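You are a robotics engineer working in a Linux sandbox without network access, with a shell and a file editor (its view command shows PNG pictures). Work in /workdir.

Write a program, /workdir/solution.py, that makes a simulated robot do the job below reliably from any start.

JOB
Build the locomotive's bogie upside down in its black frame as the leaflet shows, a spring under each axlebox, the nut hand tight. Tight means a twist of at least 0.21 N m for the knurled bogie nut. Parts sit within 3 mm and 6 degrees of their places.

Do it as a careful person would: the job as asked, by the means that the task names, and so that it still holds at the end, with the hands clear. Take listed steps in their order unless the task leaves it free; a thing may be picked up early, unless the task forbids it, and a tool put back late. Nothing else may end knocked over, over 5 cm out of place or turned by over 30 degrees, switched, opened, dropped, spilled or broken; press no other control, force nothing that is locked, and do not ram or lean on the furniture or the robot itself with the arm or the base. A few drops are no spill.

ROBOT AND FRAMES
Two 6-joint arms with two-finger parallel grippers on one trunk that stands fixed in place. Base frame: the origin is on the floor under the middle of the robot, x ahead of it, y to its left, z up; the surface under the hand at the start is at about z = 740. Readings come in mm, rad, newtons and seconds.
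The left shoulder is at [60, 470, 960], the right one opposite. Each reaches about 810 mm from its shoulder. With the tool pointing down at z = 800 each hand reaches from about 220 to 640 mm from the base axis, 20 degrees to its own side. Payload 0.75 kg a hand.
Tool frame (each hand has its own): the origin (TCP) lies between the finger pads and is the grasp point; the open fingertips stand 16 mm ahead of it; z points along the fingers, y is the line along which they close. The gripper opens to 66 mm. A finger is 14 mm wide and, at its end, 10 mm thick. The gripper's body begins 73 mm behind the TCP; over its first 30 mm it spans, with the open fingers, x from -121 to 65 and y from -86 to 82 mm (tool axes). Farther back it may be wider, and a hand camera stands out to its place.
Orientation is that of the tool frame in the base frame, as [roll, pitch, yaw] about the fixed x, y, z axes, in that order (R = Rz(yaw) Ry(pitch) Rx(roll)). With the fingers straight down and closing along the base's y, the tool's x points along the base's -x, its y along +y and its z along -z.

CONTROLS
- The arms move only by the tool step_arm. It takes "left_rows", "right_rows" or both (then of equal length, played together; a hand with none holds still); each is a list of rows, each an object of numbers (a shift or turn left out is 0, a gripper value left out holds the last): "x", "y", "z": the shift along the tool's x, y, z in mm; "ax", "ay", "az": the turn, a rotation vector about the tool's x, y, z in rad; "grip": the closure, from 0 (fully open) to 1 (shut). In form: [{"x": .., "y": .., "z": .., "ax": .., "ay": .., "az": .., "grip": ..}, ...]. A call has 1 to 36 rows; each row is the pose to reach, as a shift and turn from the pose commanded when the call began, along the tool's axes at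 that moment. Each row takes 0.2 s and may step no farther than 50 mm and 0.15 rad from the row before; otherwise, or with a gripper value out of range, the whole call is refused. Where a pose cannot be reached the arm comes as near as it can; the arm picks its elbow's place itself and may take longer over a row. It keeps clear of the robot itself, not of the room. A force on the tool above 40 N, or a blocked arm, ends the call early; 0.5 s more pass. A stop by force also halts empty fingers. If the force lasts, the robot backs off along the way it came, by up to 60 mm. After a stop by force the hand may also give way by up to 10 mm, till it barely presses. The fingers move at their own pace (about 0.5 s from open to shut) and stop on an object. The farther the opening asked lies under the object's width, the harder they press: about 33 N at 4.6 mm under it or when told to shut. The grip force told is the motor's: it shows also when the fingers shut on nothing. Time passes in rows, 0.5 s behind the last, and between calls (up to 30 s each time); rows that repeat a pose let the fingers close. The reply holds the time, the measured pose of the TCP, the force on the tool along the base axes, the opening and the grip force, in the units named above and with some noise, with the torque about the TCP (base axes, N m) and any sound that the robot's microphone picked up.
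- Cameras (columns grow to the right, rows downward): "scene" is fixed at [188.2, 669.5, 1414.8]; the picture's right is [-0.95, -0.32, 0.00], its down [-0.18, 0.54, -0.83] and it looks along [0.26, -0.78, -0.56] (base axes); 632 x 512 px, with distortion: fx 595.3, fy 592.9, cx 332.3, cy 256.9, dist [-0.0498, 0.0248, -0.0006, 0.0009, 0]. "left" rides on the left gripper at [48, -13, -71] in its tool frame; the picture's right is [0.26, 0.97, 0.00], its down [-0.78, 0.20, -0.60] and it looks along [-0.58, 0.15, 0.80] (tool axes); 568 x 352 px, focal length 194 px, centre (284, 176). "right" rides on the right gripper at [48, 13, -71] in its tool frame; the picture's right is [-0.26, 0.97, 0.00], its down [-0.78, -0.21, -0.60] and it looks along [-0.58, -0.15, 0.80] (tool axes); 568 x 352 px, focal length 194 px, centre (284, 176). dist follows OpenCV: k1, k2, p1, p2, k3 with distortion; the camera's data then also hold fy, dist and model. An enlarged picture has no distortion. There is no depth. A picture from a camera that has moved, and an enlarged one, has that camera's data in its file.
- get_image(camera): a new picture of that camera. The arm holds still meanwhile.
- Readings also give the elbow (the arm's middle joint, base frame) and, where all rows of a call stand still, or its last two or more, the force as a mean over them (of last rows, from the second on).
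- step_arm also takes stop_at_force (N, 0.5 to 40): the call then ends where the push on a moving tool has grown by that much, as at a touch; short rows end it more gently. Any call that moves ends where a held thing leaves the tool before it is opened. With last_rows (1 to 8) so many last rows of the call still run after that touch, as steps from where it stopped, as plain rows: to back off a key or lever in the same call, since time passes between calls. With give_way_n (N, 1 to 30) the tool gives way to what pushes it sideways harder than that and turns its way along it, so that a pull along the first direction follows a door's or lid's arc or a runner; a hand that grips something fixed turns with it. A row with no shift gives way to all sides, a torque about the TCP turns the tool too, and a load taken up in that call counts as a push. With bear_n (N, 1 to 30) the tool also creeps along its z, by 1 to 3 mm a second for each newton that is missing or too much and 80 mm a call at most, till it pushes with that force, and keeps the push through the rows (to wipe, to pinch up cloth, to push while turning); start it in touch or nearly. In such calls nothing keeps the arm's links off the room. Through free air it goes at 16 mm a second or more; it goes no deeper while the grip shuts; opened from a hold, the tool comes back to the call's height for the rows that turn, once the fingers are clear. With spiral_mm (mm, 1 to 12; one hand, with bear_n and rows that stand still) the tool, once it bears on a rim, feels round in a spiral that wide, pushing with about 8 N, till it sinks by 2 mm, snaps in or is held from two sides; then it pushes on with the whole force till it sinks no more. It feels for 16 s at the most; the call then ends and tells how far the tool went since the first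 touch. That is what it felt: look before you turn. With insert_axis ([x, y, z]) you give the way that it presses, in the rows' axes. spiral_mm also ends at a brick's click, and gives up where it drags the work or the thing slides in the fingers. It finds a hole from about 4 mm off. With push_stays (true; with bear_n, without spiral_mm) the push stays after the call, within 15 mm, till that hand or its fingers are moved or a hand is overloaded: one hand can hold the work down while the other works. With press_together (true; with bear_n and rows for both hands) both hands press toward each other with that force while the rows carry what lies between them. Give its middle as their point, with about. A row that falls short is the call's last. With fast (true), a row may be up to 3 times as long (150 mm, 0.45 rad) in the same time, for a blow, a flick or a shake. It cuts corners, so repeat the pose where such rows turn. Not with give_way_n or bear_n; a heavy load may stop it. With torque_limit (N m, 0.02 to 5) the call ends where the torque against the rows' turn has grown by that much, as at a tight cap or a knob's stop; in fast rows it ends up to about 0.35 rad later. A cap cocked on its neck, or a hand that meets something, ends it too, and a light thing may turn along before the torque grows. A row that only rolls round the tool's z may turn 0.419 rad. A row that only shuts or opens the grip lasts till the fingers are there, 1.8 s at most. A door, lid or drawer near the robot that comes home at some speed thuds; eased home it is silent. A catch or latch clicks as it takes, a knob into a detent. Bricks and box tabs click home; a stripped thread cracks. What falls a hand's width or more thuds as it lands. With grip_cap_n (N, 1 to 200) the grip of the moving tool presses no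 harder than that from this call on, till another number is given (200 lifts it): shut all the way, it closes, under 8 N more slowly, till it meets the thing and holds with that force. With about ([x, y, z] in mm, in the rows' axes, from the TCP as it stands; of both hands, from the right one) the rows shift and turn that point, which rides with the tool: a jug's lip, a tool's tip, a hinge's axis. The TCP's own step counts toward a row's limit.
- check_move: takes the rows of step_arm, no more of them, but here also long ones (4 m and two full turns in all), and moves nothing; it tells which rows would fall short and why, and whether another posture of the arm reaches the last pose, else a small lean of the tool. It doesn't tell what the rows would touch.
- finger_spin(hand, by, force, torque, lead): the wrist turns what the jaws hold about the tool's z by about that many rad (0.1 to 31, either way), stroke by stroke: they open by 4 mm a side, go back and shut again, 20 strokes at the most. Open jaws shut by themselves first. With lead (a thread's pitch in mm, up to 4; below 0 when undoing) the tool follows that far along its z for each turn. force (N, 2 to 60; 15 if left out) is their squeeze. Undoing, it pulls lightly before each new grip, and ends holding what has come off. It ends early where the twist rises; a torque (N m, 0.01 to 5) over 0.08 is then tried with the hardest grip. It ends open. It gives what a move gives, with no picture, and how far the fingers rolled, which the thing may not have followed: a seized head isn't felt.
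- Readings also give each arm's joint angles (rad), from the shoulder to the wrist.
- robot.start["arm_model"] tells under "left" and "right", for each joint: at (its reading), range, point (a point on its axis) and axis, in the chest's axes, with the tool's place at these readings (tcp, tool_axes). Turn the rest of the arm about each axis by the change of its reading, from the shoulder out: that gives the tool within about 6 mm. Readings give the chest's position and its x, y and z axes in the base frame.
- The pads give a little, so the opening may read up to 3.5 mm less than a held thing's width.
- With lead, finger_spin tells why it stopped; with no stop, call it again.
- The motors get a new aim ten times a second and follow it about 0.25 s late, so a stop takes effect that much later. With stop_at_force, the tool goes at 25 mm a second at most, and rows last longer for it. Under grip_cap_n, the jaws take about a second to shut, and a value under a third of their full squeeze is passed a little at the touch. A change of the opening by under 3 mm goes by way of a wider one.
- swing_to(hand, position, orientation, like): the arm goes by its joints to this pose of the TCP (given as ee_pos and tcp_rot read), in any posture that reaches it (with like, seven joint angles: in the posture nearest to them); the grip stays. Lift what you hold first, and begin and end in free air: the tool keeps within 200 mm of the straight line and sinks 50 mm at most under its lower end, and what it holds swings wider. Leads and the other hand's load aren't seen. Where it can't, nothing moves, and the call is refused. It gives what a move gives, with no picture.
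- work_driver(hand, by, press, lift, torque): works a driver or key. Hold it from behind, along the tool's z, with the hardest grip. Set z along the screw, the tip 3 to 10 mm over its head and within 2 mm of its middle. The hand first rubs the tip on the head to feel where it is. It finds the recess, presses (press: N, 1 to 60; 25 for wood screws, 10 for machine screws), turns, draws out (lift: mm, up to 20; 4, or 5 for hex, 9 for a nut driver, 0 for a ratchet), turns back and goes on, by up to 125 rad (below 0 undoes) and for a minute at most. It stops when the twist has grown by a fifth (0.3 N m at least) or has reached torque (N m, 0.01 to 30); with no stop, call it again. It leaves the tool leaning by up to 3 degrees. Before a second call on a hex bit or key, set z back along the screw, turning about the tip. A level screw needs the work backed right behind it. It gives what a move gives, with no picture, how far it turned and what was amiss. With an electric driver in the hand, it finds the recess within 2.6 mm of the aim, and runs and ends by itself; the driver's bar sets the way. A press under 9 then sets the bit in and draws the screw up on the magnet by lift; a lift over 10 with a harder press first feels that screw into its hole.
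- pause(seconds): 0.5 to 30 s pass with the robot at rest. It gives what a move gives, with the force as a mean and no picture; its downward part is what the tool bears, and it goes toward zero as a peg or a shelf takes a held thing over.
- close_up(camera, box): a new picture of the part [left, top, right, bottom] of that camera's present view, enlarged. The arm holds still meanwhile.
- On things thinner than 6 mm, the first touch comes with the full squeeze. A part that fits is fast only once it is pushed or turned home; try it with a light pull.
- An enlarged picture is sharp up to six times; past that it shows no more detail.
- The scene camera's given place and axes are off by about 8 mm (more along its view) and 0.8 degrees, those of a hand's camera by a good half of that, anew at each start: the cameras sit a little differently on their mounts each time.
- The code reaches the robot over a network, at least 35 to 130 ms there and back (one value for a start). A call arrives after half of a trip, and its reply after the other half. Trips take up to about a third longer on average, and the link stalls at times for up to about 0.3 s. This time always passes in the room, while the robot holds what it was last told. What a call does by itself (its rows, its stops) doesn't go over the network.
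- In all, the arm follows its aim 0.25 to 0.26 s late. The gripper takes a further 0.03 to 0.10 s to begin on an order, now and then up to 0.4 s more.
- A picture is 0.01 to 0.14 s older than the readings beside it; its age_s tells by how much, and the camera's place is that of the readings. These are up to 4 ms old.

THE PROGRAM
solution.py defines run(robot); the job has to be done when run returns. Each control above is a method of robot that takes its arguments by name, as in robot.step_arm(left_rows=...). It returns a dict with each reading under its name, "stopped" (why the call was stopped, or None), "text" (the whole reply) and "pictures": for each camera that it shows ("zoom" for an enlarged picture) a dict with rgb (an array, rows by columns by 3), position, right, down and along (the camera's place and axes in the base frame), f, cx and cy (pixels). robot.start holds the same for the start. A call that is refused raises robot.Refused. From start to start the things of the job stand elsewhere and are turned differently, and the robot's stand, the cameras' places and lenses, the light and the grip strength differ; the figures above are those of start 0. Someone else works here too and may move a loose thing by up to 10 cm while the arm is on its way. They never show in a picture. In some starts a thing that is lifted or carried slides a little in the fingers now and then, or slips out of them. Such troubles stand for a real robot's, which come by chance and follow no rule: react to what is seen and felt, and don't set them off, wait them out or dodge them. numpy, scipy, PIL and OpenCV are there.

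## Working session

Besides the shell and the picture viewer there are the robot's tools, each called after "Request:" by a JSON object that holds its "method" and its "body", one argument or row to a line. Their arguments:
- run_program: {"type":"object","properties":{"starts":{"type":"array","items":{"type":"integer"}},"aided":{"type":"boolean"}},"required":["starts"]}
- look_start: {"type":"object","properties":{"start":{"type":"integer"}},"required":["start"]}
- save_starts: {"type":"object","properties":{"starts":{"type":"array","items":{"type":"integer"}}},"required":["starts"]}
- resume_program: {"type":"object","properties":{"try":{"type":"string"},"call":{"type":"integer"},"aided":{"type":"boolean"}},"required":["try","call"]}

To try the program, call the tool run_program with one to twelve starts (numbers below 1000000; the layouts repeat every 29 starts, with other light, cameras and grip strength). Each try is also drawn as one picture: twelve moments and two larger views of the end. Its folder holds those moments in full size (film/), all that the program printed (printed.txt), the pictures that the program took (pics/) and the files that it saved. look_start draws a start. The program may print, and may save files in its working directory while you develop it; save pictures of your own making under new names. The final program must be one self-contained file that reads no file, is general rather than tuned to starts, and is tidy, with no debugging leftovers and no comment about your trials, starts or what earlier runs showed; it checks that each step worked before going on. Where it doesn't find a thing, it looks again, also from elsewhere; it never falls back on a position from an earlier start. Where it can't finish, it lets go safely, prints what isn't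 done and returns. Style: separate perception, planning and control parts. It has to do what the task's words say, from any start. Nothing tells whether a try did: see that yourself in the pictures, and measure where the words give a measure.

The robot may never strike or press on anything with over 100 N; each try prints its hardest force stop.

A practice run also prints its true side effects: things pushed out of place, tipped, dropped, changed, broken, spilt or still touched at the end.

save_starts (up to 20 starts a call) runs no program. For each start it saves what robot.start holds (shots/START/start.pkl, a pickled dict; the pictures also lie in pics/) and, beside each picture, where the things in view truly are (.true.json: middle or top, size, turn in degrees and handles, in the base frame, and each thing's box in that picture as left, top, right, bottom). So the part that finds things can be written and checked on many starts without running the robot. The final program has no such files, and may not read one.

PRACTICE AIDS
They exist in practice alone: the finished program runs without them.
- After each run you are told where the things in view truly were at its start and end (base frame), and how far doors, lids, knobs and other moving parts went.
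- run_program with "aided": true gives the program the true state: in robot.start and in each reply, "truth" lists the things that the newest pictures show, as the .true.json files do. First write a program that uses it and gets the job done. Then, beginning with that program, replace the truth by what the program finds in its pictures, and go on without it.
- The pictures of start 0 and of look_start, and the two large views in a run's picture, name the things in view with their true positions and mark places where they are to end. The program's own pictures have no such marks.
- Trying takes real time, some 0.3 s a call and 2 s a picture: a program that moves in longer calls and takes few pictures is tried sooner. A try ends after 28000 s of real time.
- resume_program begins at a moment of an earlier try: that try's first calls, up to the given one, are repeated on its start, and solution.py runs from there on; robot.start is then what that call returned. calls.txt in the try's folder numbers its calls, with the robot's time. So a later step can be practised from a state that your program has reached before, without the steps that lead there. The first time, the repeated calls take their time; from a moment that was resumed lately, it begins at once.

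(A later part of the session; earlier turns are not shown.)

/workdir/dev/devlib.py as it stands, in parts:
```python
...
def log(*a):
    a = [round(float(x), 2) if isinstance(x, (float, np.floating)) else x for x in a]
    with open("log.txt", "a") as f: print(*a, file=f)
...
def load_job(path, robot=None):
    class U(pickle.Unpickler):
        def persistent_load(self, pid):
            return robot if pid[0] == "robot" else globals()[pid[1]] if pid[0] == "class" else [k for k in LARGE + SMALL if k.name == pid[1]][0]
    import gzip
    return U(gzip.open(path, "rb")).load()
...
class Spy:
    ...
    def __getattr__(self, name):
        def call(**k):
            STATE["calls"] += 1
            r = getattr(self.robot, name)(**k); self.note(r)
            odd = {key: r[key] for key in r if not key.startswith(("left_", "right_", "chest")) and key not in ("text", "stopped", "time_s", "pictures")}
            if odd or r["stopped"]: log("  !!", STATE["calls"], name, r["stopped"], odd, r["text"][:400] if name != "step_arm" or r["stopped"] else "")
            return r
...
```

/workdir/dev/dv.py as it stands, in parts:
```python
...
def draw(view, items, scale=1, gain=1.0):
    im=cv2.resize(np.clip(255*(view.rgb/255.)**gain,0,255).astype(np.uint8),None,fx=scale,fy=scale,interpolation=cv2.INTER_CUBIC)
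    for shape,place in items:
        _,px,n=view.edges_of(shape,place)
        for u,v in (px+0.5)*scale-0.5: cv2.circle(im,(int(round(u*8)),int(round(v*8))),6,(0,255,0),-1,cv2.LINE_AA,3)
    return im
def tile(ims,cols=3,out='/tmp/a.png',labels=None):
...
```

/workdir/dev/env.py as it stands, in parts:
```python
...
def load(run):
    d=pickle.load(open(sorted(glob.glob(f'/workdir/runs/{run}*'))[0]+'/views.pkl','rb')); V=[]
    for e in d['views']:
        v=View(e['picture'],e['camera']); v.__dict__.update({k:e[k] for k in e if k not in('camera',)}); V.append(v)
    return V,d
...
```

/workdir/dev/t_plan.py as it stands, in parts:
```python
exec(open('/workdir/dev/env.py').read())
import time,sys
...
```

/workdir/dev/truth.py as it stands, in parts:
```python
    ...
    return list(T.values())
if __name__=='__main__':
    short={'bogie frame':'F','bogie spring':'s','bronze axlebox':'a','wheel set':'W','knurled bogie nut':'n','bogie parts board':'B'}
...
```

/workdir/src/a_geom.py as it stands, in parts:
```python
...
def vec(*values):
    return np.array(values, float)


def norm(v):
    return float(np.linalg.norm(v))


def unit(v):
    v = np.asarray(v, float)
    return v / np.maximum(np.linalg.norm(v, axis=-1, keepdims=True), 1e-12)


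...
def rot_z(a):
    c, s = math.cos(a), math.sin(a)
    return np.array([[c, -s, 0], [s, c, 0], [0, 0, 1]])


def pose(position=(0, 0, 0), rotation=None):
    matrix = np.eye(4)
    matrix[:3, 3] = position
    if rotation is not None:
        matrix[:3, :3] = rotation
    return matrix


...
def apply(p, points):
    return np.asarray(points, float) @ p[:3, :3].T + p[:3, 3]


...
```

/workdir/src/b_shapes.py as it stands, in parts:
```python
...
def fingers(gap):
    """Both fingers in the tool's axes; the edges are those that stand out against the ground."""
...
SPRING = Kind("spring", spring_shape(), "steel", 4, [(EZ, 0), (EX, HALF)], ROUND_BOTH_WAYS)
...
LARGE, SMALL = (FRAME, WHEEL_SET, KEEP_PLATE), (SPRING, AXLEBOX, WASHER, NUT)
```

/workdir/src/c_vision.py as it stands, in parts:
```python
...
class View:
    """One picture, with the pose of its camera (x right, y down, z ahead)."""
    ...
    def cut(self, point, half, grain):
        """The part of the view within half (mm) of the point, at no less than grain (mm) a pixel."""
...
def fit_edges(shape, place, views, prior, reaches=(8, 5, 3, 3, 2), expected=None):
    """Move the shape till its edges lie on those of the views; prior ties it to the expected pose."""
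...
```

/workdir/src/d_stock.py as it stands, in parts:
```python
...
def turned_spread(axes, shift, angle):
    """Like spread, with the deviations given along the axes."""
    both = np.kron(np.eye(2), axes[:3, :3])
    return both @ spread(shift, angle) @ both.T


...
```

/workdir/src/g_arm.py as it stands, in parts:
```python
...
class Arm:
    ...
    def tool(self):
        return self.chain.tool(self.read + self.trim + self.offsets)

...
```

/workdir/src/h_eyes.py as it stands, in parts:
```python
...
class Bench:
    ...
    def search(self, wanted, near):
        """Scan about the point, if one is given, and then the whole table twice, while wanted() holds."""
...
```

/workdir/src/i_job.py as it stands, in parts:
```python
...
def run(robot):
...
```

```bash
cd /workdir; grep -v "rows\|ease\|view\|spot" runs/018_start10/log.txt | cut -c1-230 | awk '!s[$0]++' | grep -v "^  adapt" | tail -n +50 | head -70; grep -c spot runs/018_start*/log.txt
```

```text
 [-0.24  0.33 -0.75  0.11  0.29  1.49 -5.09 -7.62  5.92  0.35 -0.09  0.15]] {'board': array([490.71,  43.96,  -0.  ])}
large wheel set 0.64 0.55 [549.05  63.41 791.41] [-4.48 -1.55  2.3 ]
large wheel set 0.63 0.42 [614.68 224.8  779.14] [-2.07 -0.96  2.35]
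large keep plate 0.86 0.81 [526.81 -50.76 766.62] [-1.69  0.14  2.55]
large frame 0.7 0.68 [ 524.32 -347.96  742.54] [-1.74  2.9   2.6 ]
  !! 43 step_arm None {"right joints allow a turn about the tool's z of": [2.094, -3.84]} 
  !! 44 step_arm None {"right joints allow a turn about the tool's z of": [2.094, -3.84]} 
  !! 45 close_up None {'2.17 times; it has an f, cx and cy of its own': ''} 2.17 times; it has an f, cx and cy of its own
  !! 46 close_up None {'6.00 times; it has an f, cx and cy of its own': ''} 6.00 times; it has an f, cx and cy of its own
  !! 47 close_up None {'6.00 times; it has an f, cx and cy of its own': ''} 6.00 times; it has an f, cx and cy of its own
  !! 48 close_up None {'6.00 times; it has an f, cx and cy of its own': ''} 6.00 times; it has an f, cx and cy of its own
  !! 49 close_up None {'6.00 times; it has an f, cx and cy of its own': ''} 6.00 times; it has an f, cx and cy of its own
  !! 50 close_up None {'6.00 times; it has an f, cx and cy of its own': ''} 6.00 times; it has an f, cx and cy of its own
  !! 51 close_up None {'6.00 times; it has an f, cx and cy of its own': ''} 6.00 times; it has an f, cx and cy of its own
  !! 52 close_up None {'6.00 times; it has an f, cx and cy of its own': ''} 6.00 times; it has an f, cx and cy of its own
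  !! 53 close_up None {'6.00 times; it has an f, cx and cy of its own': ''} 6.00 times; it has an f, cx and cy of its own
  !! 54 close_up None {'6.00 times; it has an f, cx and cy of its own': ''} 6.00 times; it has an f, cx and cy of its own
  !! 55 close_up None {'6.00 times; it has an f, cx and cy of its own': ''} 6.00 times; it has an f, cx and cy of its own
  !! 56 step_arm None {"right joints allow a turn about the tool's z of": [2.443, -3.491]} 
  !! 57 close_up None {'2.43 times; it has an f, cx and cy of its own': ''} 2.43 times; it has an f, cx and cy of its own
  !! 58 close_up None {'6.00 times; it has an f, cx and cy of its own': ''} 6.00 times; it has an f, cx and cy of its own
  !! 59 close_up None {'6.00 times; it has an f, cx and cy of its own': ''} 6.00 times; it has an f, cx and cy of its own
  !! 60 close_up None {'6.00 times; it has an f, cx and cy of its own': ''} 6.00 times; it has an f, cx and cy of its own
  !! 61 close_up None {'6.00 times; it has an f, cx and cy of its own': ''} 6.00 times; it has an f, cx and cy of its own
  !! 62 step_arm None {"right joints allow a turn about the tool's z of": [2.269, -3.665]} 
  !! 63 close_up None {'2.27 times; it has an f, cx and cy of its own': ''} 2.27 times; it has an f, cx and cy of its own
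  !! 64 step_arm None {"right joints allow a turn about the tool's z of": [3.142, -2.967]} 
  !! 65 close_up None {'2.50 times; it has an f, cx and cy of its own': ''} 2.50 times; it has an f, cx and cy of its own
  !! 66 close_up None {'6.00 times; it has an f, cx and cy of its own': ''} 6.00 times; it has an f, cx and cy of its own
  !! 67 step_arm None {"right joints allow a turn about the tool's z of": [2.967, -2.967]} 
  !! 68 close_up None {'2.44 times; it has an f, cx and cy of its own': ''} 2.44 times; it has an f, cx and cy of its own
  !! 69 close_up None {'6.00 times; it has an f, cx and cy of its own': ''} 6.00 times; it has an f, cx and cy of its own
  !! 70 close_up None {'6.00 times; it has an f, cx and cy of its own': ''} 6.00 times; it has an f, cx and cy of its own
  !! 71 step_arm None {"right joints allow a turn about the tool's z of": [2.967, -3.142]} 
  !! 72 close_up None {'2.44 times; it has an f, cx and cy of its own': ''} 2.44 times; it has an f, cx and cy of its own
  !! 73 close_up None {'6.00 times; it has an f, cx and cy of its own': ''} 6.00 times; it has an f, cx and cy of its own
  !! 74 close_up None {'6.00 times; it has an f, cx and cy of its own': ''} 6.00 times; it has an f, cx and cy of its own
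  !! 75 step_arm None {"right joints allow a turn about the tool's z of": [2.967, -2.967]} 
  !! 76 step_arm None {"left joints allow a turn about the tool's z of": [3.142, -2.793]} 
  !! 77 step_arm None {"left joints allow a turn about the tool's z of": [3.142, -2.793]} 
  !! 78 close_up None {'2.39 times; it has an f, cx and cy of its own': ''} 2.39 times; it has an f, cx and cy of its own
  !! 79 close_up None {'6.00 times; it has an f, cx and cy of its own': ''} 6.00 times; it has an f, cx and cy of its own
  !! 80 close_up None {'6.00 times; it has an f, cx and cy of its own': ''} 6.00 times; it has an f, cx and cy of its own
  !! 81 step_arm None {"left joints allow a turn about the tool's z of": [2.967, -2.967]} 
  !! 82 close_up None {'2.43 times; it has an f, cx and cy of its own': ''} 2.43 times; it has an f, cx and cy of its own
  !! 83 close_up None {'6.00 times; it has an f, cx and cy of its own': ''} 6.00 times; it has an f, cx and cy of its own
  !! 84 close_up None {'6.00 times; it has an f, cx and cy of its own': ''} 6.00 times; it has an f, cx and cy of its own
  !! 85 close_up None {'6.00 times; it has an f, cx and cy of its own': ''} 6.00 times; it has an f, cx and cy of its own
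  !! 86 step_arm None {"left joints allow a turn about the tool's z of": [2.793, -3.316]} 
  !! 87 close_up None {'2.37 times; it has an f, cx and cy of its own': ''} 2.37 times; it has an f, cx and cy of its own
  !! 88 close_up None {'6.00 times; it has an f, cx and cy of its own': ''} 6.00 times; it has an f, cx and cy of its own
  !! 89 close_up None {'6.00 times; it has an f, cx and cy of its own': ''} 6.00 times; it has an f, cx and cy of its own
  !! 90 close_up None {'6.00 times; it has an f, cx and cy of its own': ''} 6.00 times; it has an f, cx and cy of its own
  !! 91 step_arm None {"left joints allow a turn about the tool's z of": [5.76, -0.175]} 
  !! 92 close_up None {'2.10 times; it has an f, cx and cy of its own': ''} 2.10 times; it has an f, cx and cy of its own
  !! 93 close_up None {'6.00 times; it has an f, cx and cy of its own': ''} 6.00 times; it has an f, cx and cy of its own
  !! 94 close_up None {'6.00 times; it has an f, cx and cy of its own': ''} 6.00 times; it has an f, cx and cy of its own
  !! 95 close_up None {'6.00 times; it has an f, cx and cy of its own': ''} 6.00 times; it has an f, cx and cy of its own
  !! 96 close_up None {'6.00 times; it has an f, cx and cy of its own': ''} 6.00 times; it has an f, cx and cy of its own
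  !! 97 close_up None {'6.00 times; it has an f, cx and cy of its own': ''} 6.00 times; it has an f, cx and cy of its own
  !! 98 close_up None {'6.00 times; it has an f, cx and cy of its own': ''} 6.00 times; it has an f, cx and cy of its own
  !! 99 close_up None {'6.00 times; it has an f, cx and cy of its own': ''} 6.00 times; it has an f, cx and cy of its own
  !! 100 close_up None {'6.00 times; it has an f, cx and cy of its own': ''} 6.00 times; it has an f, cx and cy of its own
  !! 101 close_up None {'6.00 times; it has an f, cx and cy of its own': ''} 6.00 times; it has an f, cx and cy of its own
  !! 102 close_up None {'6.00 times; it has an f, cx and cy of its own': ''} 6.00 times; it has an f, cx and cy of its own
  !! 103 close_up None {'6.00 times; it has an f, cx and cy of its own': ''} 6.00 times; it has an f, cx and cy of its own
  !! 104 step_arm None {"left joints allow a turn about the tool's z of": [5.76, -0.175]} 
  !! 105 close_up None {'2.17 times; it has an f, cx and cy of its own': ''} 2.17 times; it has an f, cx and cy of its own
  !! 106 close_up None {'6.00 times; it has an f, cx and cy of its own': ''} 6.00 times; it has an f, cx and cy of its own
  !! 107 close_up None {'6.00 times; it has an f, cx and cy of its own': ''} 6.00 times; it has an f, cx and cy of its own
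runs/018_start10/log.txt:48
runs/018_start2/log.txt:29
```

```bash
cd /workdir; sed -i 's/key not in ("text", "stopped", "time_s", "pictures")}/key not in ("text", "stopped", "time_s", "pictures", "taken") and "joints allow" not in key and "times; it" not in key}/' dev/devlib.py
cat > dev/lg.py <<'EOF'
"""lg.py RUN_START regex [from_regex] [count] : filtered, compacted log"""
import sys,re,glob
d=sorted(glob.glob('/workdir/runs/%s'%sys.argv[1].replace('_','_start')))[0]
L=[l.rstrip() for l in open(d+'/log.txt') if 'joints allow' not in l and "'taken'" not in l and 'times; it' not in l]
if len(sys.argv)>3 and sys.argv[3]:
    a=sys.argv[3].split('#'); hits=[i for i,l in enumerate(L) if re.search(a[0],l)]; L=L[hits[int(a[1]) if len(a)>1 else 0]:]
n=0; last=None
for l in L:
    if re.search(sys.argv[2],l):
        l=re.sub(r'(\d+\.\d)\d+(?=[\s\]])',lambda m:m.group(0) if abs(float(m.group(0)))<1 else m.group(1),l); l=re.sub(r'(?<=\S) +',' ',l).replace('[ ','[').replace(' ]',']').replace('array','')
        if l!=last: print(l[:300]); n+=1
        last=l
        if n>=(int(sys.argv[4]) if len(sys.argv)>4 else 60): break
EOF
python3 dev/lg.py 018_2 'PLAN|TROUBLE|stock|SEATED|BARRED|!!|sight|grip|held|frame' stock 45; python3 dev/lg.py 018_10 'PLAN|TROUBLE|SEATED|BARRED|!!' stock 40
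```

```text
stock [('wheel set', ([547.95, 172.79, 792.3]), 0.66), ('wheel set', ([555.65, 68.19, 788.6]), 0.65), ('keep plate', ([530.15, -47.1 , 764.0]), 0.85), ('axlebox', ([430.26, 105.33, 761.0]), 0.65), ('spring', ([343.84, 114.16, 747.]), 0.79), ('spring', ([327.49, -105. , 747.]), 0.87), ('nut', ([484.3
PLAN spring right seat [327.4 -105. 747.] [572.3 -186.4 760.8] cost 1.1 lean [0.06 0.37] 11.7 25.7 20.7 [0. 0. 13.] t 160.1 cpu 26.8
  sight 0.76 True [327.0 -106. 747.] [-0.41 -1. -0.] true [328.3 -104.9 747.] tilt 0
  grip -0.25 10.8 11.7 [0.44 1.5 1.1 0.49 -0.39 0.51]
  held 0.6 134 [-2.8 -0.22 3.2 0.2 -4.3 0.]
  frame 0.76 745 [-1.1 1.0 -0.15 0.39 -0.2 0.16] z 739.72
  held 0.59 132 [-0.47 -0.12 0.7 0.64 -0.14 0.05]
  frame 0.77 789 [-0.04 -0.02 0.24 0.04 0.01 -0.12] z 739.96
  frame 0.73 733 [-0.21 0.72 -0.16 -0.18 0.44 -0.08] z 739.81
  SEATED spring 0.59 182 [0.32 -0.3 -2.1 -3.5 4.1 -0.] true [573.0 -184.6 761.] tilt 0 in frame [61.1 29.8 21.]
PLAN spring right seat [345.8 -8.6 747.] [581.3 -243.9 760.7] cost 1.4 lean [0.02 0.06] 11.7 25.7 20.7 [0. 0. 13.] t 233.3 cpu 28.5
  sight 0.8 False [346.1 -9.7 747.4] [0.3 -1.0 0.42] true [347.4 -8.7 747.] tilt 0
  grip 0.4 10.8 11.7 [-0.63 0.68 0.2 0.47 -0.73 0.34]
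  held 0.56 143 [0.19 0.01 0.35 0.21 2.1 -0.]
  frame 0.74 667 [-0.17 -1.1 0.54 0.1 -0.09 0.39] z 740.34
  held 0.55 143 [-0.23 -0.05 0.43 -0.09 0.22 0.]
  frame 0.75 655 [-0.14 0.24 -0.1 0.11 0.04 -0.08] z 740.25
  frame 0.76 915 [1.1 1.7 -0.36 -0.25 -0.22 -0.11] z 739.89
  SEATED spring 0.64 128 [-0.35 -0.04 -0.48 -0.95 -0.44 -0.] true [582.6 -243.5 761.] tilt 0 in frame [59.7 -29.8 21.]
PLAN spring left table [343.8 114.1 747.] [416. -16. 757.] cost 2.2 lean [7.5 7.5] 11.7 25.7 20.7 [-2.5 0. 13.] t 191.1 cpu 31.2
  sight 0.79 True [344.6 114.4 747.] [0.75 0.27 0.01] true [344.2 114.2 747.] tilt 0
  grip -0.51 10.8 11.7 [-0.77 -0.26 -0.21 -0.09 0.1 -0.13]
  held 0.5 142 [-1.2 0.28 0.64 -0.1 -6.3 0.01]
PLAN spring right seat [416.9 -15.1 757.] [453.5 -204.8 760.5] cost 1.0 lean [0. 0.26] 11.7 25.7 20.7 [0. 0. 13.] t 287.5 cpu 32.4
  sight 0.77 True [415.0 -14.8 757.0] [-1.9 0.35 0.01] true [416.4 -13.0 757.] tilt 0
  grip 0.43 10.7 11.7 [0.11 -1.2 0.54 -0.58 -0.75 0.56]
  held 0.56 142 [0.09 0.02 0.03 0.19 0.1 0.]
  frame 0.78 691 [-0.74 -1.9 0.98 0.07 0.05 -0.08] z 740.87
  held 0.61 146 [0.54 0.14 -0.79 0.76 -1.3 -0.01]
  frame 0.79 713 [0.05 0.04 -0.1 -0.01 -0. -0.1] z 740.77
  frame 0.73 1406 [0.58 1.5 -0.19 -0.05 0.54 0.04] z 740.58
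  SEATED spring 0.6 126 [-0.17 -0.27 -0.83 -0.08 -0.58 -0.] true [454.2 -206.7 761.] tilt 0 in frame [-59.7 29.8 21.]
PLAN spring left table [349.2 200.6 755.8] [416. -16. 757.8] cost 4.8 lean [46.7 35.] 11.7 25.7 20.7 [0. -0. 14.] t 322.9 cpu 34.4
  sight 0.65 True [351.3 199.8 745.8] [2.1 -0.84 -10.] true [347.4 199.2 746.] tilt 90
TROUBLE no spring can be reached
PLAN spring right seat [415.4 -165.7 747.] [461.0 -367.7 760.7] cost 1.0 lean [0.04 0.33] 11.7 25.7 20.7 [0. 0. 13.] t 130.2 cpu 32.6
  BARRED 9.92
  BARRED 10.09
  BARRED 9.54
  BARRED 8.69
  BARRED 8.32
  BARRED 9.97
TROUBLE the spring does not go in
PLAN spring right seat [400.0 -447.7 747.] [469.2 -372.7 762.4] cost 1.0 lean [0. 0.33] 11.7 25.7 20.7 [0. 0. 13.] t 312.0 cpu 37.0
  SEATED spring 0.54 130 [0.24 0.02 -0.67 1.9 -0.2 -0.] true [471.3 -373.9 761.] tilt 0 in frame [-59.4 -29.5 21.]
PLAN spring right table [382.6 61.2 757.] [400. -96. 757.] cost 1.6 lean [15.0 15.] 11.7 25.7 20.7 [-0. -0. 14.] t 352.4 cpu 39.4
PLAN spring right seat [400.3 -96.4 757.] [480.3 -315.6 762.3] cost 1.0 lean [0. 0.11] 11.7 25.7 20.7 [0. 0. 13.] t 380.8 cpu 40.3
  SEATED spring 0.65 128 [0.27 -0.21 0.08 -0.71 0.38 0.] true [479.5 -315. 761.] tilt 0 in frame [-59.7 29.9 21.]
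PLAN spring right table [329.9 94.2 747.] [400. -96. 757.] cost 1.9 lean [14.9 15.] 11.7 25.7 20.7 [-0. -0. 14.] t 415.2 cpu 42.7
PLAN spring right seat [401.1 -95.2 757.] [590.4 -391.2 761.9] cost 1.0 lean [0. 0.35] 11.7 25.7 20.7 [0. 0. 13.] t 444.2 cpu 43.5
  BARRED 9.07
  SEATED spring 0.65 131 [0.35 0.4 -1.4 3.2 -0.86 0.] true [590.2 -391.3 761.] tilt 0 in frame [60.7 -29.8 21.]
PLAN spring left table [517.5 218.0 757.] [400. -16. 757.] cost 2.1 lean [7.5 7.5] 11.7 25.7 20.7 [0. 0. 13.] t 176.7 cpu 45.4
PLAN spring left table [483.8 188.2 757.] [400. -16. 757.] cost 2.0 lean [7.4 7.5] 11.7 25.7 20.7 [0. 0. 13.] t 523.4 cpu 47.3
PLAN spring right seat [400.1 -15.6 757.] [598.1 -332.0 763.2] cost 1.0 lean [0. 0.28] 11.7 25.7 20.7 [0. 0. 13.] t 507.6 cpu 48.2
  BARRED 5.55
TROUBLE right hand out of reach, approached as far as the arm can
PLAN spring right seat [417.0 -239.6 747.] [597.3 -331.9 761.6] cost 1.0 lean [0. 0.29] 11.7 25.7 20.7 [0. 0. 13.] t 620.1 cpu 50.2
  SEATED spring 0.53 134 [-0.11 0.27 0.76 1.2 0.83 0.] true [598.4 -331.4 761.] tilt 0 in frame [60.3 30.6 21.]
PLAN axlebox right seat [351.6 -168.5 751.0] [471.7 -375.0 780.0] cost 0.42 lean [0.16 0.39] 18.6 32.6 27.6 [0. 0. 8.] t 655.2 cpu 51.4
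  SEATED axlebox 0.62 413 [-0.19 -0.46 -1.7 -0.07 1.8 -0.04] true [471.3 -373.9 779.] tilt 0 in frame [-59.4 -29.5 39.]
PLAN axlebox right seat [479.8 -176.0 751.] [480.4 -315.4 780.4] cost 0.40 lean [0.03 0.14] 18.6 32.6 27.6 [0. 0. 8.] t 693.8 cpu 53.5
  SEATED axlebox 0.6 361 [0.14 0.25 -0.82 0.11 0.65 0.14] true [479.5 -315. 779.] tilt 0 in frame [-59.7 29.9 39.]
PLAN axlebox right seat [469.8 -127.1 761.0] [590.6 -391.1 780.1] cost 0.40 lean [0.07 0.44] 18.6 32.6 27.6 [0. 0. 8.] t 731.8 cpu 55.3
  SEATED axlebox 0.59 360 [-0.93 0.69 -0.24 0.32 -0.09 0.58] true [589.2 -391.3 779.] tilt 0 in frame [59.7 -29.9 39.]
PLAN axlebox left table [450.5 197.7 761.0] [416. -16. 761.] cost 2.9 lean [7.4 7.5] 18.6 32.6 27.6 [0. 0. 11.] t 566.5 cpu 58.0
TROUBLE no axlebox can be reached
```

```bash
cd /workdir; python3 dev/lg.py 018_10 'PLAN|TROUBLE|SEATED|BARRED|!!|ease|held|frame|grip|sight' PLAN 50; echo; python3 dev/lg.py 018_10 'PLAN|TROUBLE|!!|sight|adapt|LOST' 'PLAN axlebox left' 8;  python3 dev/lg.py 018_2 'PLAN|TROUBLE|!!|sight|adapt|LOST' 'PLAN spring left#1' 8; python3 dev/lg.py 018_10 'PLAN|TROUBLE|!!|sight|adapt|LOST' 'PLAN spring left' 8;
```

```text
PLAN spring right seat [415.4 -165.7 747.] [461.0 -367.7 760.7] cost 1.0 lean [0.04 0.33] 11.7 25.7 20.7 [0. 0. 13.] t 130.2 cpu 32.6
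  sight 0.72 True [415.6 -165.3 747.] [0.19 0.34 -0.] true [416. -165.7 747.] tilt 0
    ease [-1.6 1.7 -5.] [0.18 0.23 -3.6] [-0.6, -0.2, 4.3] 0
    ease [0.18 0.23 -3.6] [0.47 -0.17 0.54] [1.5, 0.7, 3.5] 0
  grip -0.54 11.0 11.7 [-0.67 0.07 -1.3 -0.4 0.17 0.37]
  held 0.56 151 [-0.6 0.17 0.71 0.57 -3. -0.]
  frame 0.83 778 [0.27 2.7 1.5 0.15 0.13 -0.22] z 741.51
  held 0.64 136 [-0.21 0.07 0.37 0.37 -18.0 -0.16]
  frame 0.81 757 [-0.28 0.01 0. 0.04 -0.2 -0.02] z 741.51
  held 0.57 138 [0.39 0.06 -0.55 0.15 0.05 0.06]
  frame 0.84 639 [-0.59 -0.31 -0.58 -0.1 0.58 0.04] z 740.94
    ease [-0.98 -0.14 -4.] [0.11 -0.45 -5.4] [-9.8, -2.8, 4.9] 0
    ease [0.11 -0.45 -4.] [0.61 -0.96 -2.8] [-9.6, -2.3, 7.3] 0
    ease [0.61 -0.96 -2.8] [1.1 -1.4 -0.82] [-9.4, -1.4, 7.5] 0
    ease [1.1 -1.4 0.] [1.1 -1.6 -0.42] [-15.1, -1.3, 7.9] 0
    ease [1.1 -1.6 0.] [1.1 -1.6 -0.42] [-11.6, -0.4, 7.8] 0
    ease [1.1 -1.6 0.] [1.0 -1.6 -0.42] [-12.4, 0.1, 9.0] 0
    ease [1.0 -1.6 0.] [1.0 -1.6 -0.32] [-17.0, -1.1, 9.0] 0
    ease [1.0 -1.6 0.] [0.91 -1.6 -0.32] [-14.8, -0.3, 9.5] 0
    ease [0.91 -1.6 0.] [0.81 -1.6 -0.32] [-15.5, -0.2, 10.5] 0
    ease [0.81 -1.6 0.] [0.21 -1.6 -0.22] [-17.1, 0.1, 10.1] 0
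    ease [0.21 -1.6 -4.5] [-0.09 -1.5 -8.4] [-8.2, 1.0, 18.3] 1
    ease [-0.09 -1.5 -4.5] [-0.09 -1.5 -8.4] [-6.8, 1.0, 19.2] 2
  BARRED 9.92
  held 0.6 138 [0. -0.04 0.04 0.19 0.08 0.07]
  frame 0.83 633 [2.2 -2.1 0.12 -0.03 -0.03 1.4] z 741.06
  held 0.59 138 [0.05 0.01 -0.12 0.16 -0.02 0.06]
  frame 0.83 588 [-0.3 -0.34 0.06 0.01 -0.02 -0.02] z 741.11
    ease [-0.38 0.19 -4.] [-0.09 -0.22 -5.7] [-6.2, -1.6, 5.1] 0
    ease [-0.09 -0.22 -4.] [0.01 -0.32 -4.8] [-2.8, -0.8, 9.6] 1
    ease [0.01 -0.32 -4.] [0.01 -0.42 -4.2] [-1.8, -1.3, 9.5] 2
    ease [0.01 -0.42 -4.5] [0.99 -1.9 -9.1] [-6.3, -1.6, 7.2] 0
    ease [0.99 -1.9 -4.5] [0.59 -2.0 -8.5] [-2.8, -0.6, 15.9] 1
    ease [0.59 -2.0 -4.5] [0.59 -2.0 -8.5] [-4.1, -0.6, 14.3] 2
  BARRED 10.09
  held 0.59 137 [0. 0. 0. 0.1 0. 0.04]
  frame 0.83 673 [0.09 -0.07 0.3 0.03 0.02 0.34] z 741.41
    ease [-0.56 -0.15 -4.] [-0.38 -0.06 -6.2] [1.7, 0.4, 4.6] 0
    ease [-0.38 -0.06 -4.] [-0.18 0.04 -2.9] [1.0, -0.2, 4.1] 0
    ease [-0.18 0.04 -2.9] [0.31 -0.06 -1.1] [-2.4, 0.4, 5.4] 0
    ease [0.31 -0.06 -4.5] [0.61 -0.26 -8.3] [-2.6, -2.0, 10.3] 0
    ease [0.61 -0.26 -4.5] [0.51 -0.16 -8.1] [-9.0, -1.7, 16.0] 1
    ease [0.51 -0.16 -4.5] [0.41 -0.16 -8.0] [-13.8, -4.1, 18.3] 2
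  BARRED 9.54
  held 0.6 139 [-0.03 -0.04 0.07 0.11 0.08 0.05]
  frame 0.82 672 [-0.42 -0.7 -0.31 -0.01 -0.06 -0.06] z 741.1
    ease [0.81 0.48 -4.] [2.6 0.47 -2.2] [-10.3, -2.3, 4.2] 0
    ease [2.6 0.47 -2.2] [2.1 -0.94 -0.99] [-7.3, -1.0, 7.8] 0
    ease [2.1 -0.94 0.] [1.9 -0.93 -0.79] [-4.0, -1.1, 9.8] 0
    ease [1.9 -0.93 0.] [1.9 -0.93 -0.69] [-9.4, -2.0, 11.1] 0

PLAN axlebox left table [450.5 197.7 761.0] [416. -16. 761.] cost 2.9 lean [7.4 7.5] 18.6 32.6 27.6 [0. 0. 11.] t 566.5 cpu 58.0
  sight 0.62 True [450.1 198.0 761.] [-0.45 0.32 -0.01] true [451.2 198.0 761.] tilt 0
TROUBLE no axlebox can be reached
PLAN spring left table [349.2 200.6 755.8] [416. -16. 757.8] cost 4.8 lean [46.7 35.] 11.7 25.7 20.7 [0. -0. 14.] t 322.9 cpu 34.4
  sight 0.65 True [351.3 199.8 745.8] [2.1 -0.84 -10.] true [347.4 199.2 746.] tilt 90
  adapt [2.1 -0.84 -10. -0. -0.11 0.12] [inf] -6.65
TROUBLE no spring can be reached
PLAN spring left table [517.5 218.0 757.] [400. -16. 757.] cost 2.1 lean [7.5 7.5] 11.7 25.7 20.7 [0. 0. 13.] t 176.7 cpu 45.4
  sight 0.06 True [514.3 219.8 755.8] [-3.1 1.8 -1.1] true [488.2 190.9 757.] tilt 1
  sight 0.03 True [526.2 226.9 755.8] [8.7 8.9 -1.1] true [485.1 187.9 757.] tilt 0
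LOST spring [517.5 218.0 757.]
PLAN spring left table [483.8 188.2 757.] [400. -16. 757.] cost 2.0 lean [7.4 7.5] 11.7 25.7 20.7 [0. 0. 13.] t 523.4 cpu 47.3
  sight 0.82 True [483.9 189.4 757.] [0.09 1.1 0.] true [485.1 187.9 757.] tilt 0
  adapt [0.09 1.1 0. 0.07 0. -0.] [0.06] 3.11
PLAN spring right seat [400.1 -15.6 757.] [598.1 -332.0 763.2] cost 1.0 lean [0. 0.28] 11.7 25.7 20.7 [0. 0. 13.] t 507.6 cpu 48.2
```

```bash
cd /workdir; cat >> dev/env.py <<'EOF'
def stream(path):
    out=[]
    with open(path,'rb') as f:
        while True:
            try: out.append(pickle.load(f))
            except EOFError: return out
def rundir(run): return sorted(_g.glob('/workdir/runs/%s'%run.replace('_','_start')))[0]
BYNAME={k.name:k for k in LARGE+SMALL}
class Run:
    def __init__(s,run):
        s.d=rundir(run); s.raw={e['n']:e for e in stream(s.d+'/views.pks')}
        s.fits=stream(s.d+'/fits.pks') if os.path.exists(s.d+'/fits.pks') else []
    def view(s,n):
        e=s.raw[n]; v=View({**e['picture'],'rgb':cv2.imdecode(e['picture']['rgb'],1)},e['camera'])
        v.__dict__.update({k:e[k] for k in('tool','joints','gap','side','n')}); v.screens=[(fingers(round(v.gap)),v.tool,0.8)]; return v
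    def job(s,k=-1): return load_job(sorted(_g.glob(s.d+'/job_*.pk'))[k])
    def show(s,ns,cols=4,size=300,half=None,overlay=True):
        ims=[];lab=[]
        for n in ns:
            v=s.view(n); F=[f for f in s.fits if f[0]==n]
            if half and F: v=v.cut(F[0][2][:3,3],half,0.01)
            k=size/v.size[0]
            ims.append(draw(v,[(BYNAME[f[1]].shape,f[2]) for f in F] if overlay else [],k,0.7)); lab.append('%d %s'%(n,' '.join('%.2f'%f[3] for f in F)))
        tile(ims,cols,labels=lab)
EOF
cat > /tmp/v.py <<'EOF'
exec(open('/workdir/dev/env.py').read())
R=Run('018_10'); ns=[f[0] for f in R.fits if f[1]=='spring'][:4]; print(ns)
ims=[]
for n in ns[:3]:
    v=R.view(n); f=[f for f in R.fits if f[0]==n][0]; v=v.cut(f[2][:3,3],13,0.01); k=330/v.size[0]
    ims+=[draw(v,[],k,0.7),draw(v,[(SPRING.shape,f[2]),(fingers(round(v.gap)),v.tool)],k,0.7)]
tile(ims[::2]+ims[1::2],3)
EOF
python3 /tmp/v.py
```

```text
[85, 87, 89, 91]
```

View /tmp/a.png

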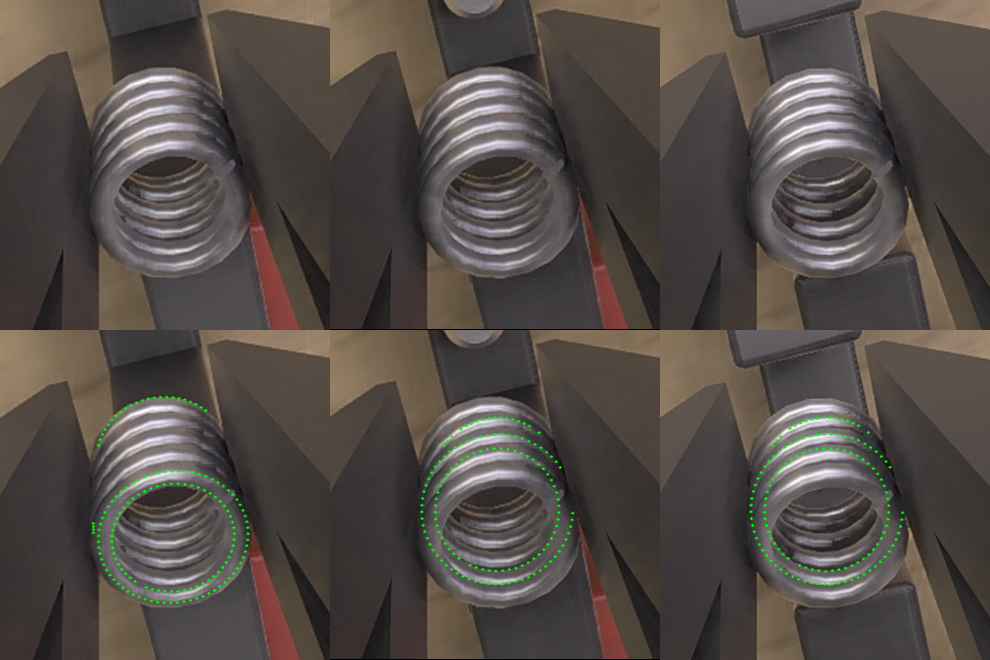

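```bash
cd /workdir; grep -B1 "sight" runs/018_start2/log.txt | grep view | tail -2; cat > /tmp/v.py <<'EOF'
exec(open('/workdir/dev/env.py').read())
R=Run('018_2'); import re
L=open(R.d+'/log.txt').read().splitlines(); ns=[int(L[i-1].split()[1]) for i,l in enumerate(L) if l.startswith('  sight')]
ims=[]
for n,p in ((ns[-1],(348,199.5,746)),(ns[0],(327,-106,747))):
    v=R.view(n).cut(vec(*p),12,0.01); ims.append(draw(v,[],320/v.size[0],0.7))
for f in [f for f in R.fits if f[1]=='spring' and R.raw[f[0]]['gap']<20][1::2][:3]:
    v=R.view(f[0]).cut(f[2][:3,3],12,0.01); ims.append(draw(v,[],320/v.size[0],0.7))
R=Run('018_10');L=open(R.d+'/log.txt').read().splitlines(); ns=[int(L[i-1].split()[1]) for i,l in enumerate(L) if l.startswith('  sight')]
v=R.view(ns[-1]).cut(vec(450,198,761),25,0.01); ims.append(draw(v,[],320/v.size[0],0.7))
tile(ims,3)
EOF
python3 /tmp/v.py
```

```text
    view 84 f 800
    view 91 f 1069
```

View /tmp/a.png

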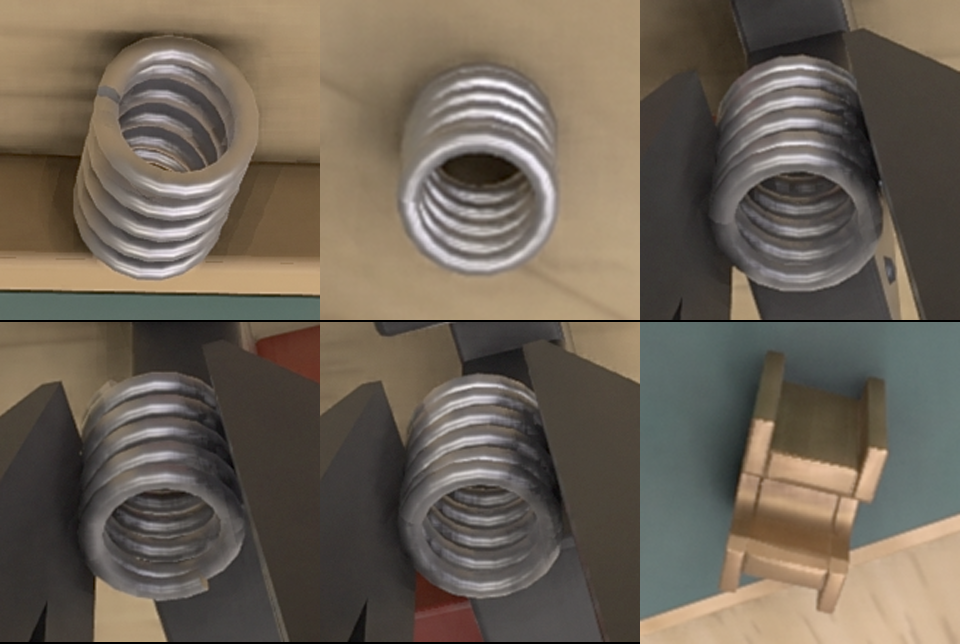

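```bash
cd /workdir; python3 - <<'EOF'
p='/workdir/src/a_geom.py'; s=open(p).read()
s=s.rstrip('\n')+'''


class Coil:
    """A helix of round wire about z, with the contours that a camera sees on it."""

    def __init__(self, radius, wire, turns, height):
        share = np.linspace(-0.5, 0.5, round(48 * turns))
        angle = 2 * math.pi * turns * share
        self.wire, self.middles = wire, np.c_[radius * np.cos(angle), radius * np.sin(angle), height * share]
        self.tangents = unit(np.gradient(self.middles, axis=0))

    def outline(self, eye):
        aside = self.wire * unit(np.cross(self.tangents, self.middles - eye))
        points, tangents = np.vstack([self.middles + aside, self.middles - aside]), np.vstack([self.tangents] * 2)
        rays, centres = unit(points - eye), self.middles - eye
        along = rays @ centres.T
        crossed = ((centres ** 2).sum(1) - along ** 2 < (0.93 * self.wire) ** 2) & (along < np.linalg.norm(points - eye, axis=1)[:, None])
        seen = ~crossed.any(1)
        return points[seen], tangents[seen]
'''
open(p,'w').write(s)
EOF
cat > /tmp/c1.py <<'EOF'
exec(open('/workdir/dev/env.py').read())
obs=[]
for run in ('018_2','018_10'):
    R=Run(run); last=None
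    for f in R.fits:
        if f[1]=='spring' and R.raw[f[0]]['gap']<20 and (last is None or f[0]-last>7):
            v=R.view(f[0]); last=f[0]; obs.append([v.cut(f[2][:3,3],14,0.01),pose(apply(v.tool,(0,0,13)),v.tool[:3,:3]),run])
print(len(obs))
def best(shape,v,p,spins=12):
    prior=turned_spread(v.tool,(2,0.4,2),(0.02,0.1,0.5)); out=[]
    for k in range(spins):
        for x in (-1,0,1):
            s=p@pose((x,0,0),rot_z(k*2*np.pi/spins)); out.append(fit_edges(shape,s,[v],prior,(6,4,3,2)))
    return sorted(out,key=lambda f:-f.score)
if __name__=='__main__':
  for hand in (1,-1):
    for turns in (4.5,5,5.5,6):
        C=Coil(4.8,1.05,turns,11.9*hand); print(hand,turns,np.array([best(C,o[0],o[1],8)[0].score for o in obs[:5]]))
EOF
python3 /tmp/c1.py
```

```text
10
1 4.5 [0.72 0.6  0.7  0.69 0.62]
1 5 [0.6  0.55 0.62 0.62 0.59]
1 5.5 [0.63 0.59 0.59 0.62 0.57]
1 6 [0.61 0.6  0.59 0.62 0.6 ]
-1 4.5 [0.74 0.56 0.64 0.65 0.62]
-1 5 [0.6  0.54 0.6  0.63 0.59]
-1 5.5 [0.6  0.57 0.56 0.62 0.57]
-1 6 [0.6  0.54 0.58 0.62 0.57]
```

```bash
cd /workdir; wc -l src/*.py dev/*.py; ls runs | tail -5
```

```text
   237 src/a_geom.py
   187 src/b_shapes.py
   204 src/c_vision.py
   101 src/d_calib.py
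   276 src/d_scene.py
   117 src/d_stock.py
    75 src/e_kin.py
   150 src/f_room.py
   345 src/f_task.py
   173 src/g_arm.py
   195 src/h_eyes.py
   263 src/i_job.py
    12 dev/build.py
    64 dev/devlib.py
    58 dev/dv.py
    23 dev/e_cal.py
    28 dev/e_survey.py
    19 dev/e_tip.py
    65 dev/env.py
    46 dev/exp_base.py
    14 dev/kin.py
    13 dev/lg.py
    22 dev/m_frame.py
    39 dev/m_parts.py
    17 dev/plot.py
    21 dev/sheet.py
    15 dev/t_plan.py
    11 dev/truth.py
  2790 total
017_start4
017_start6
017_start7
018_start10
018_start2
```

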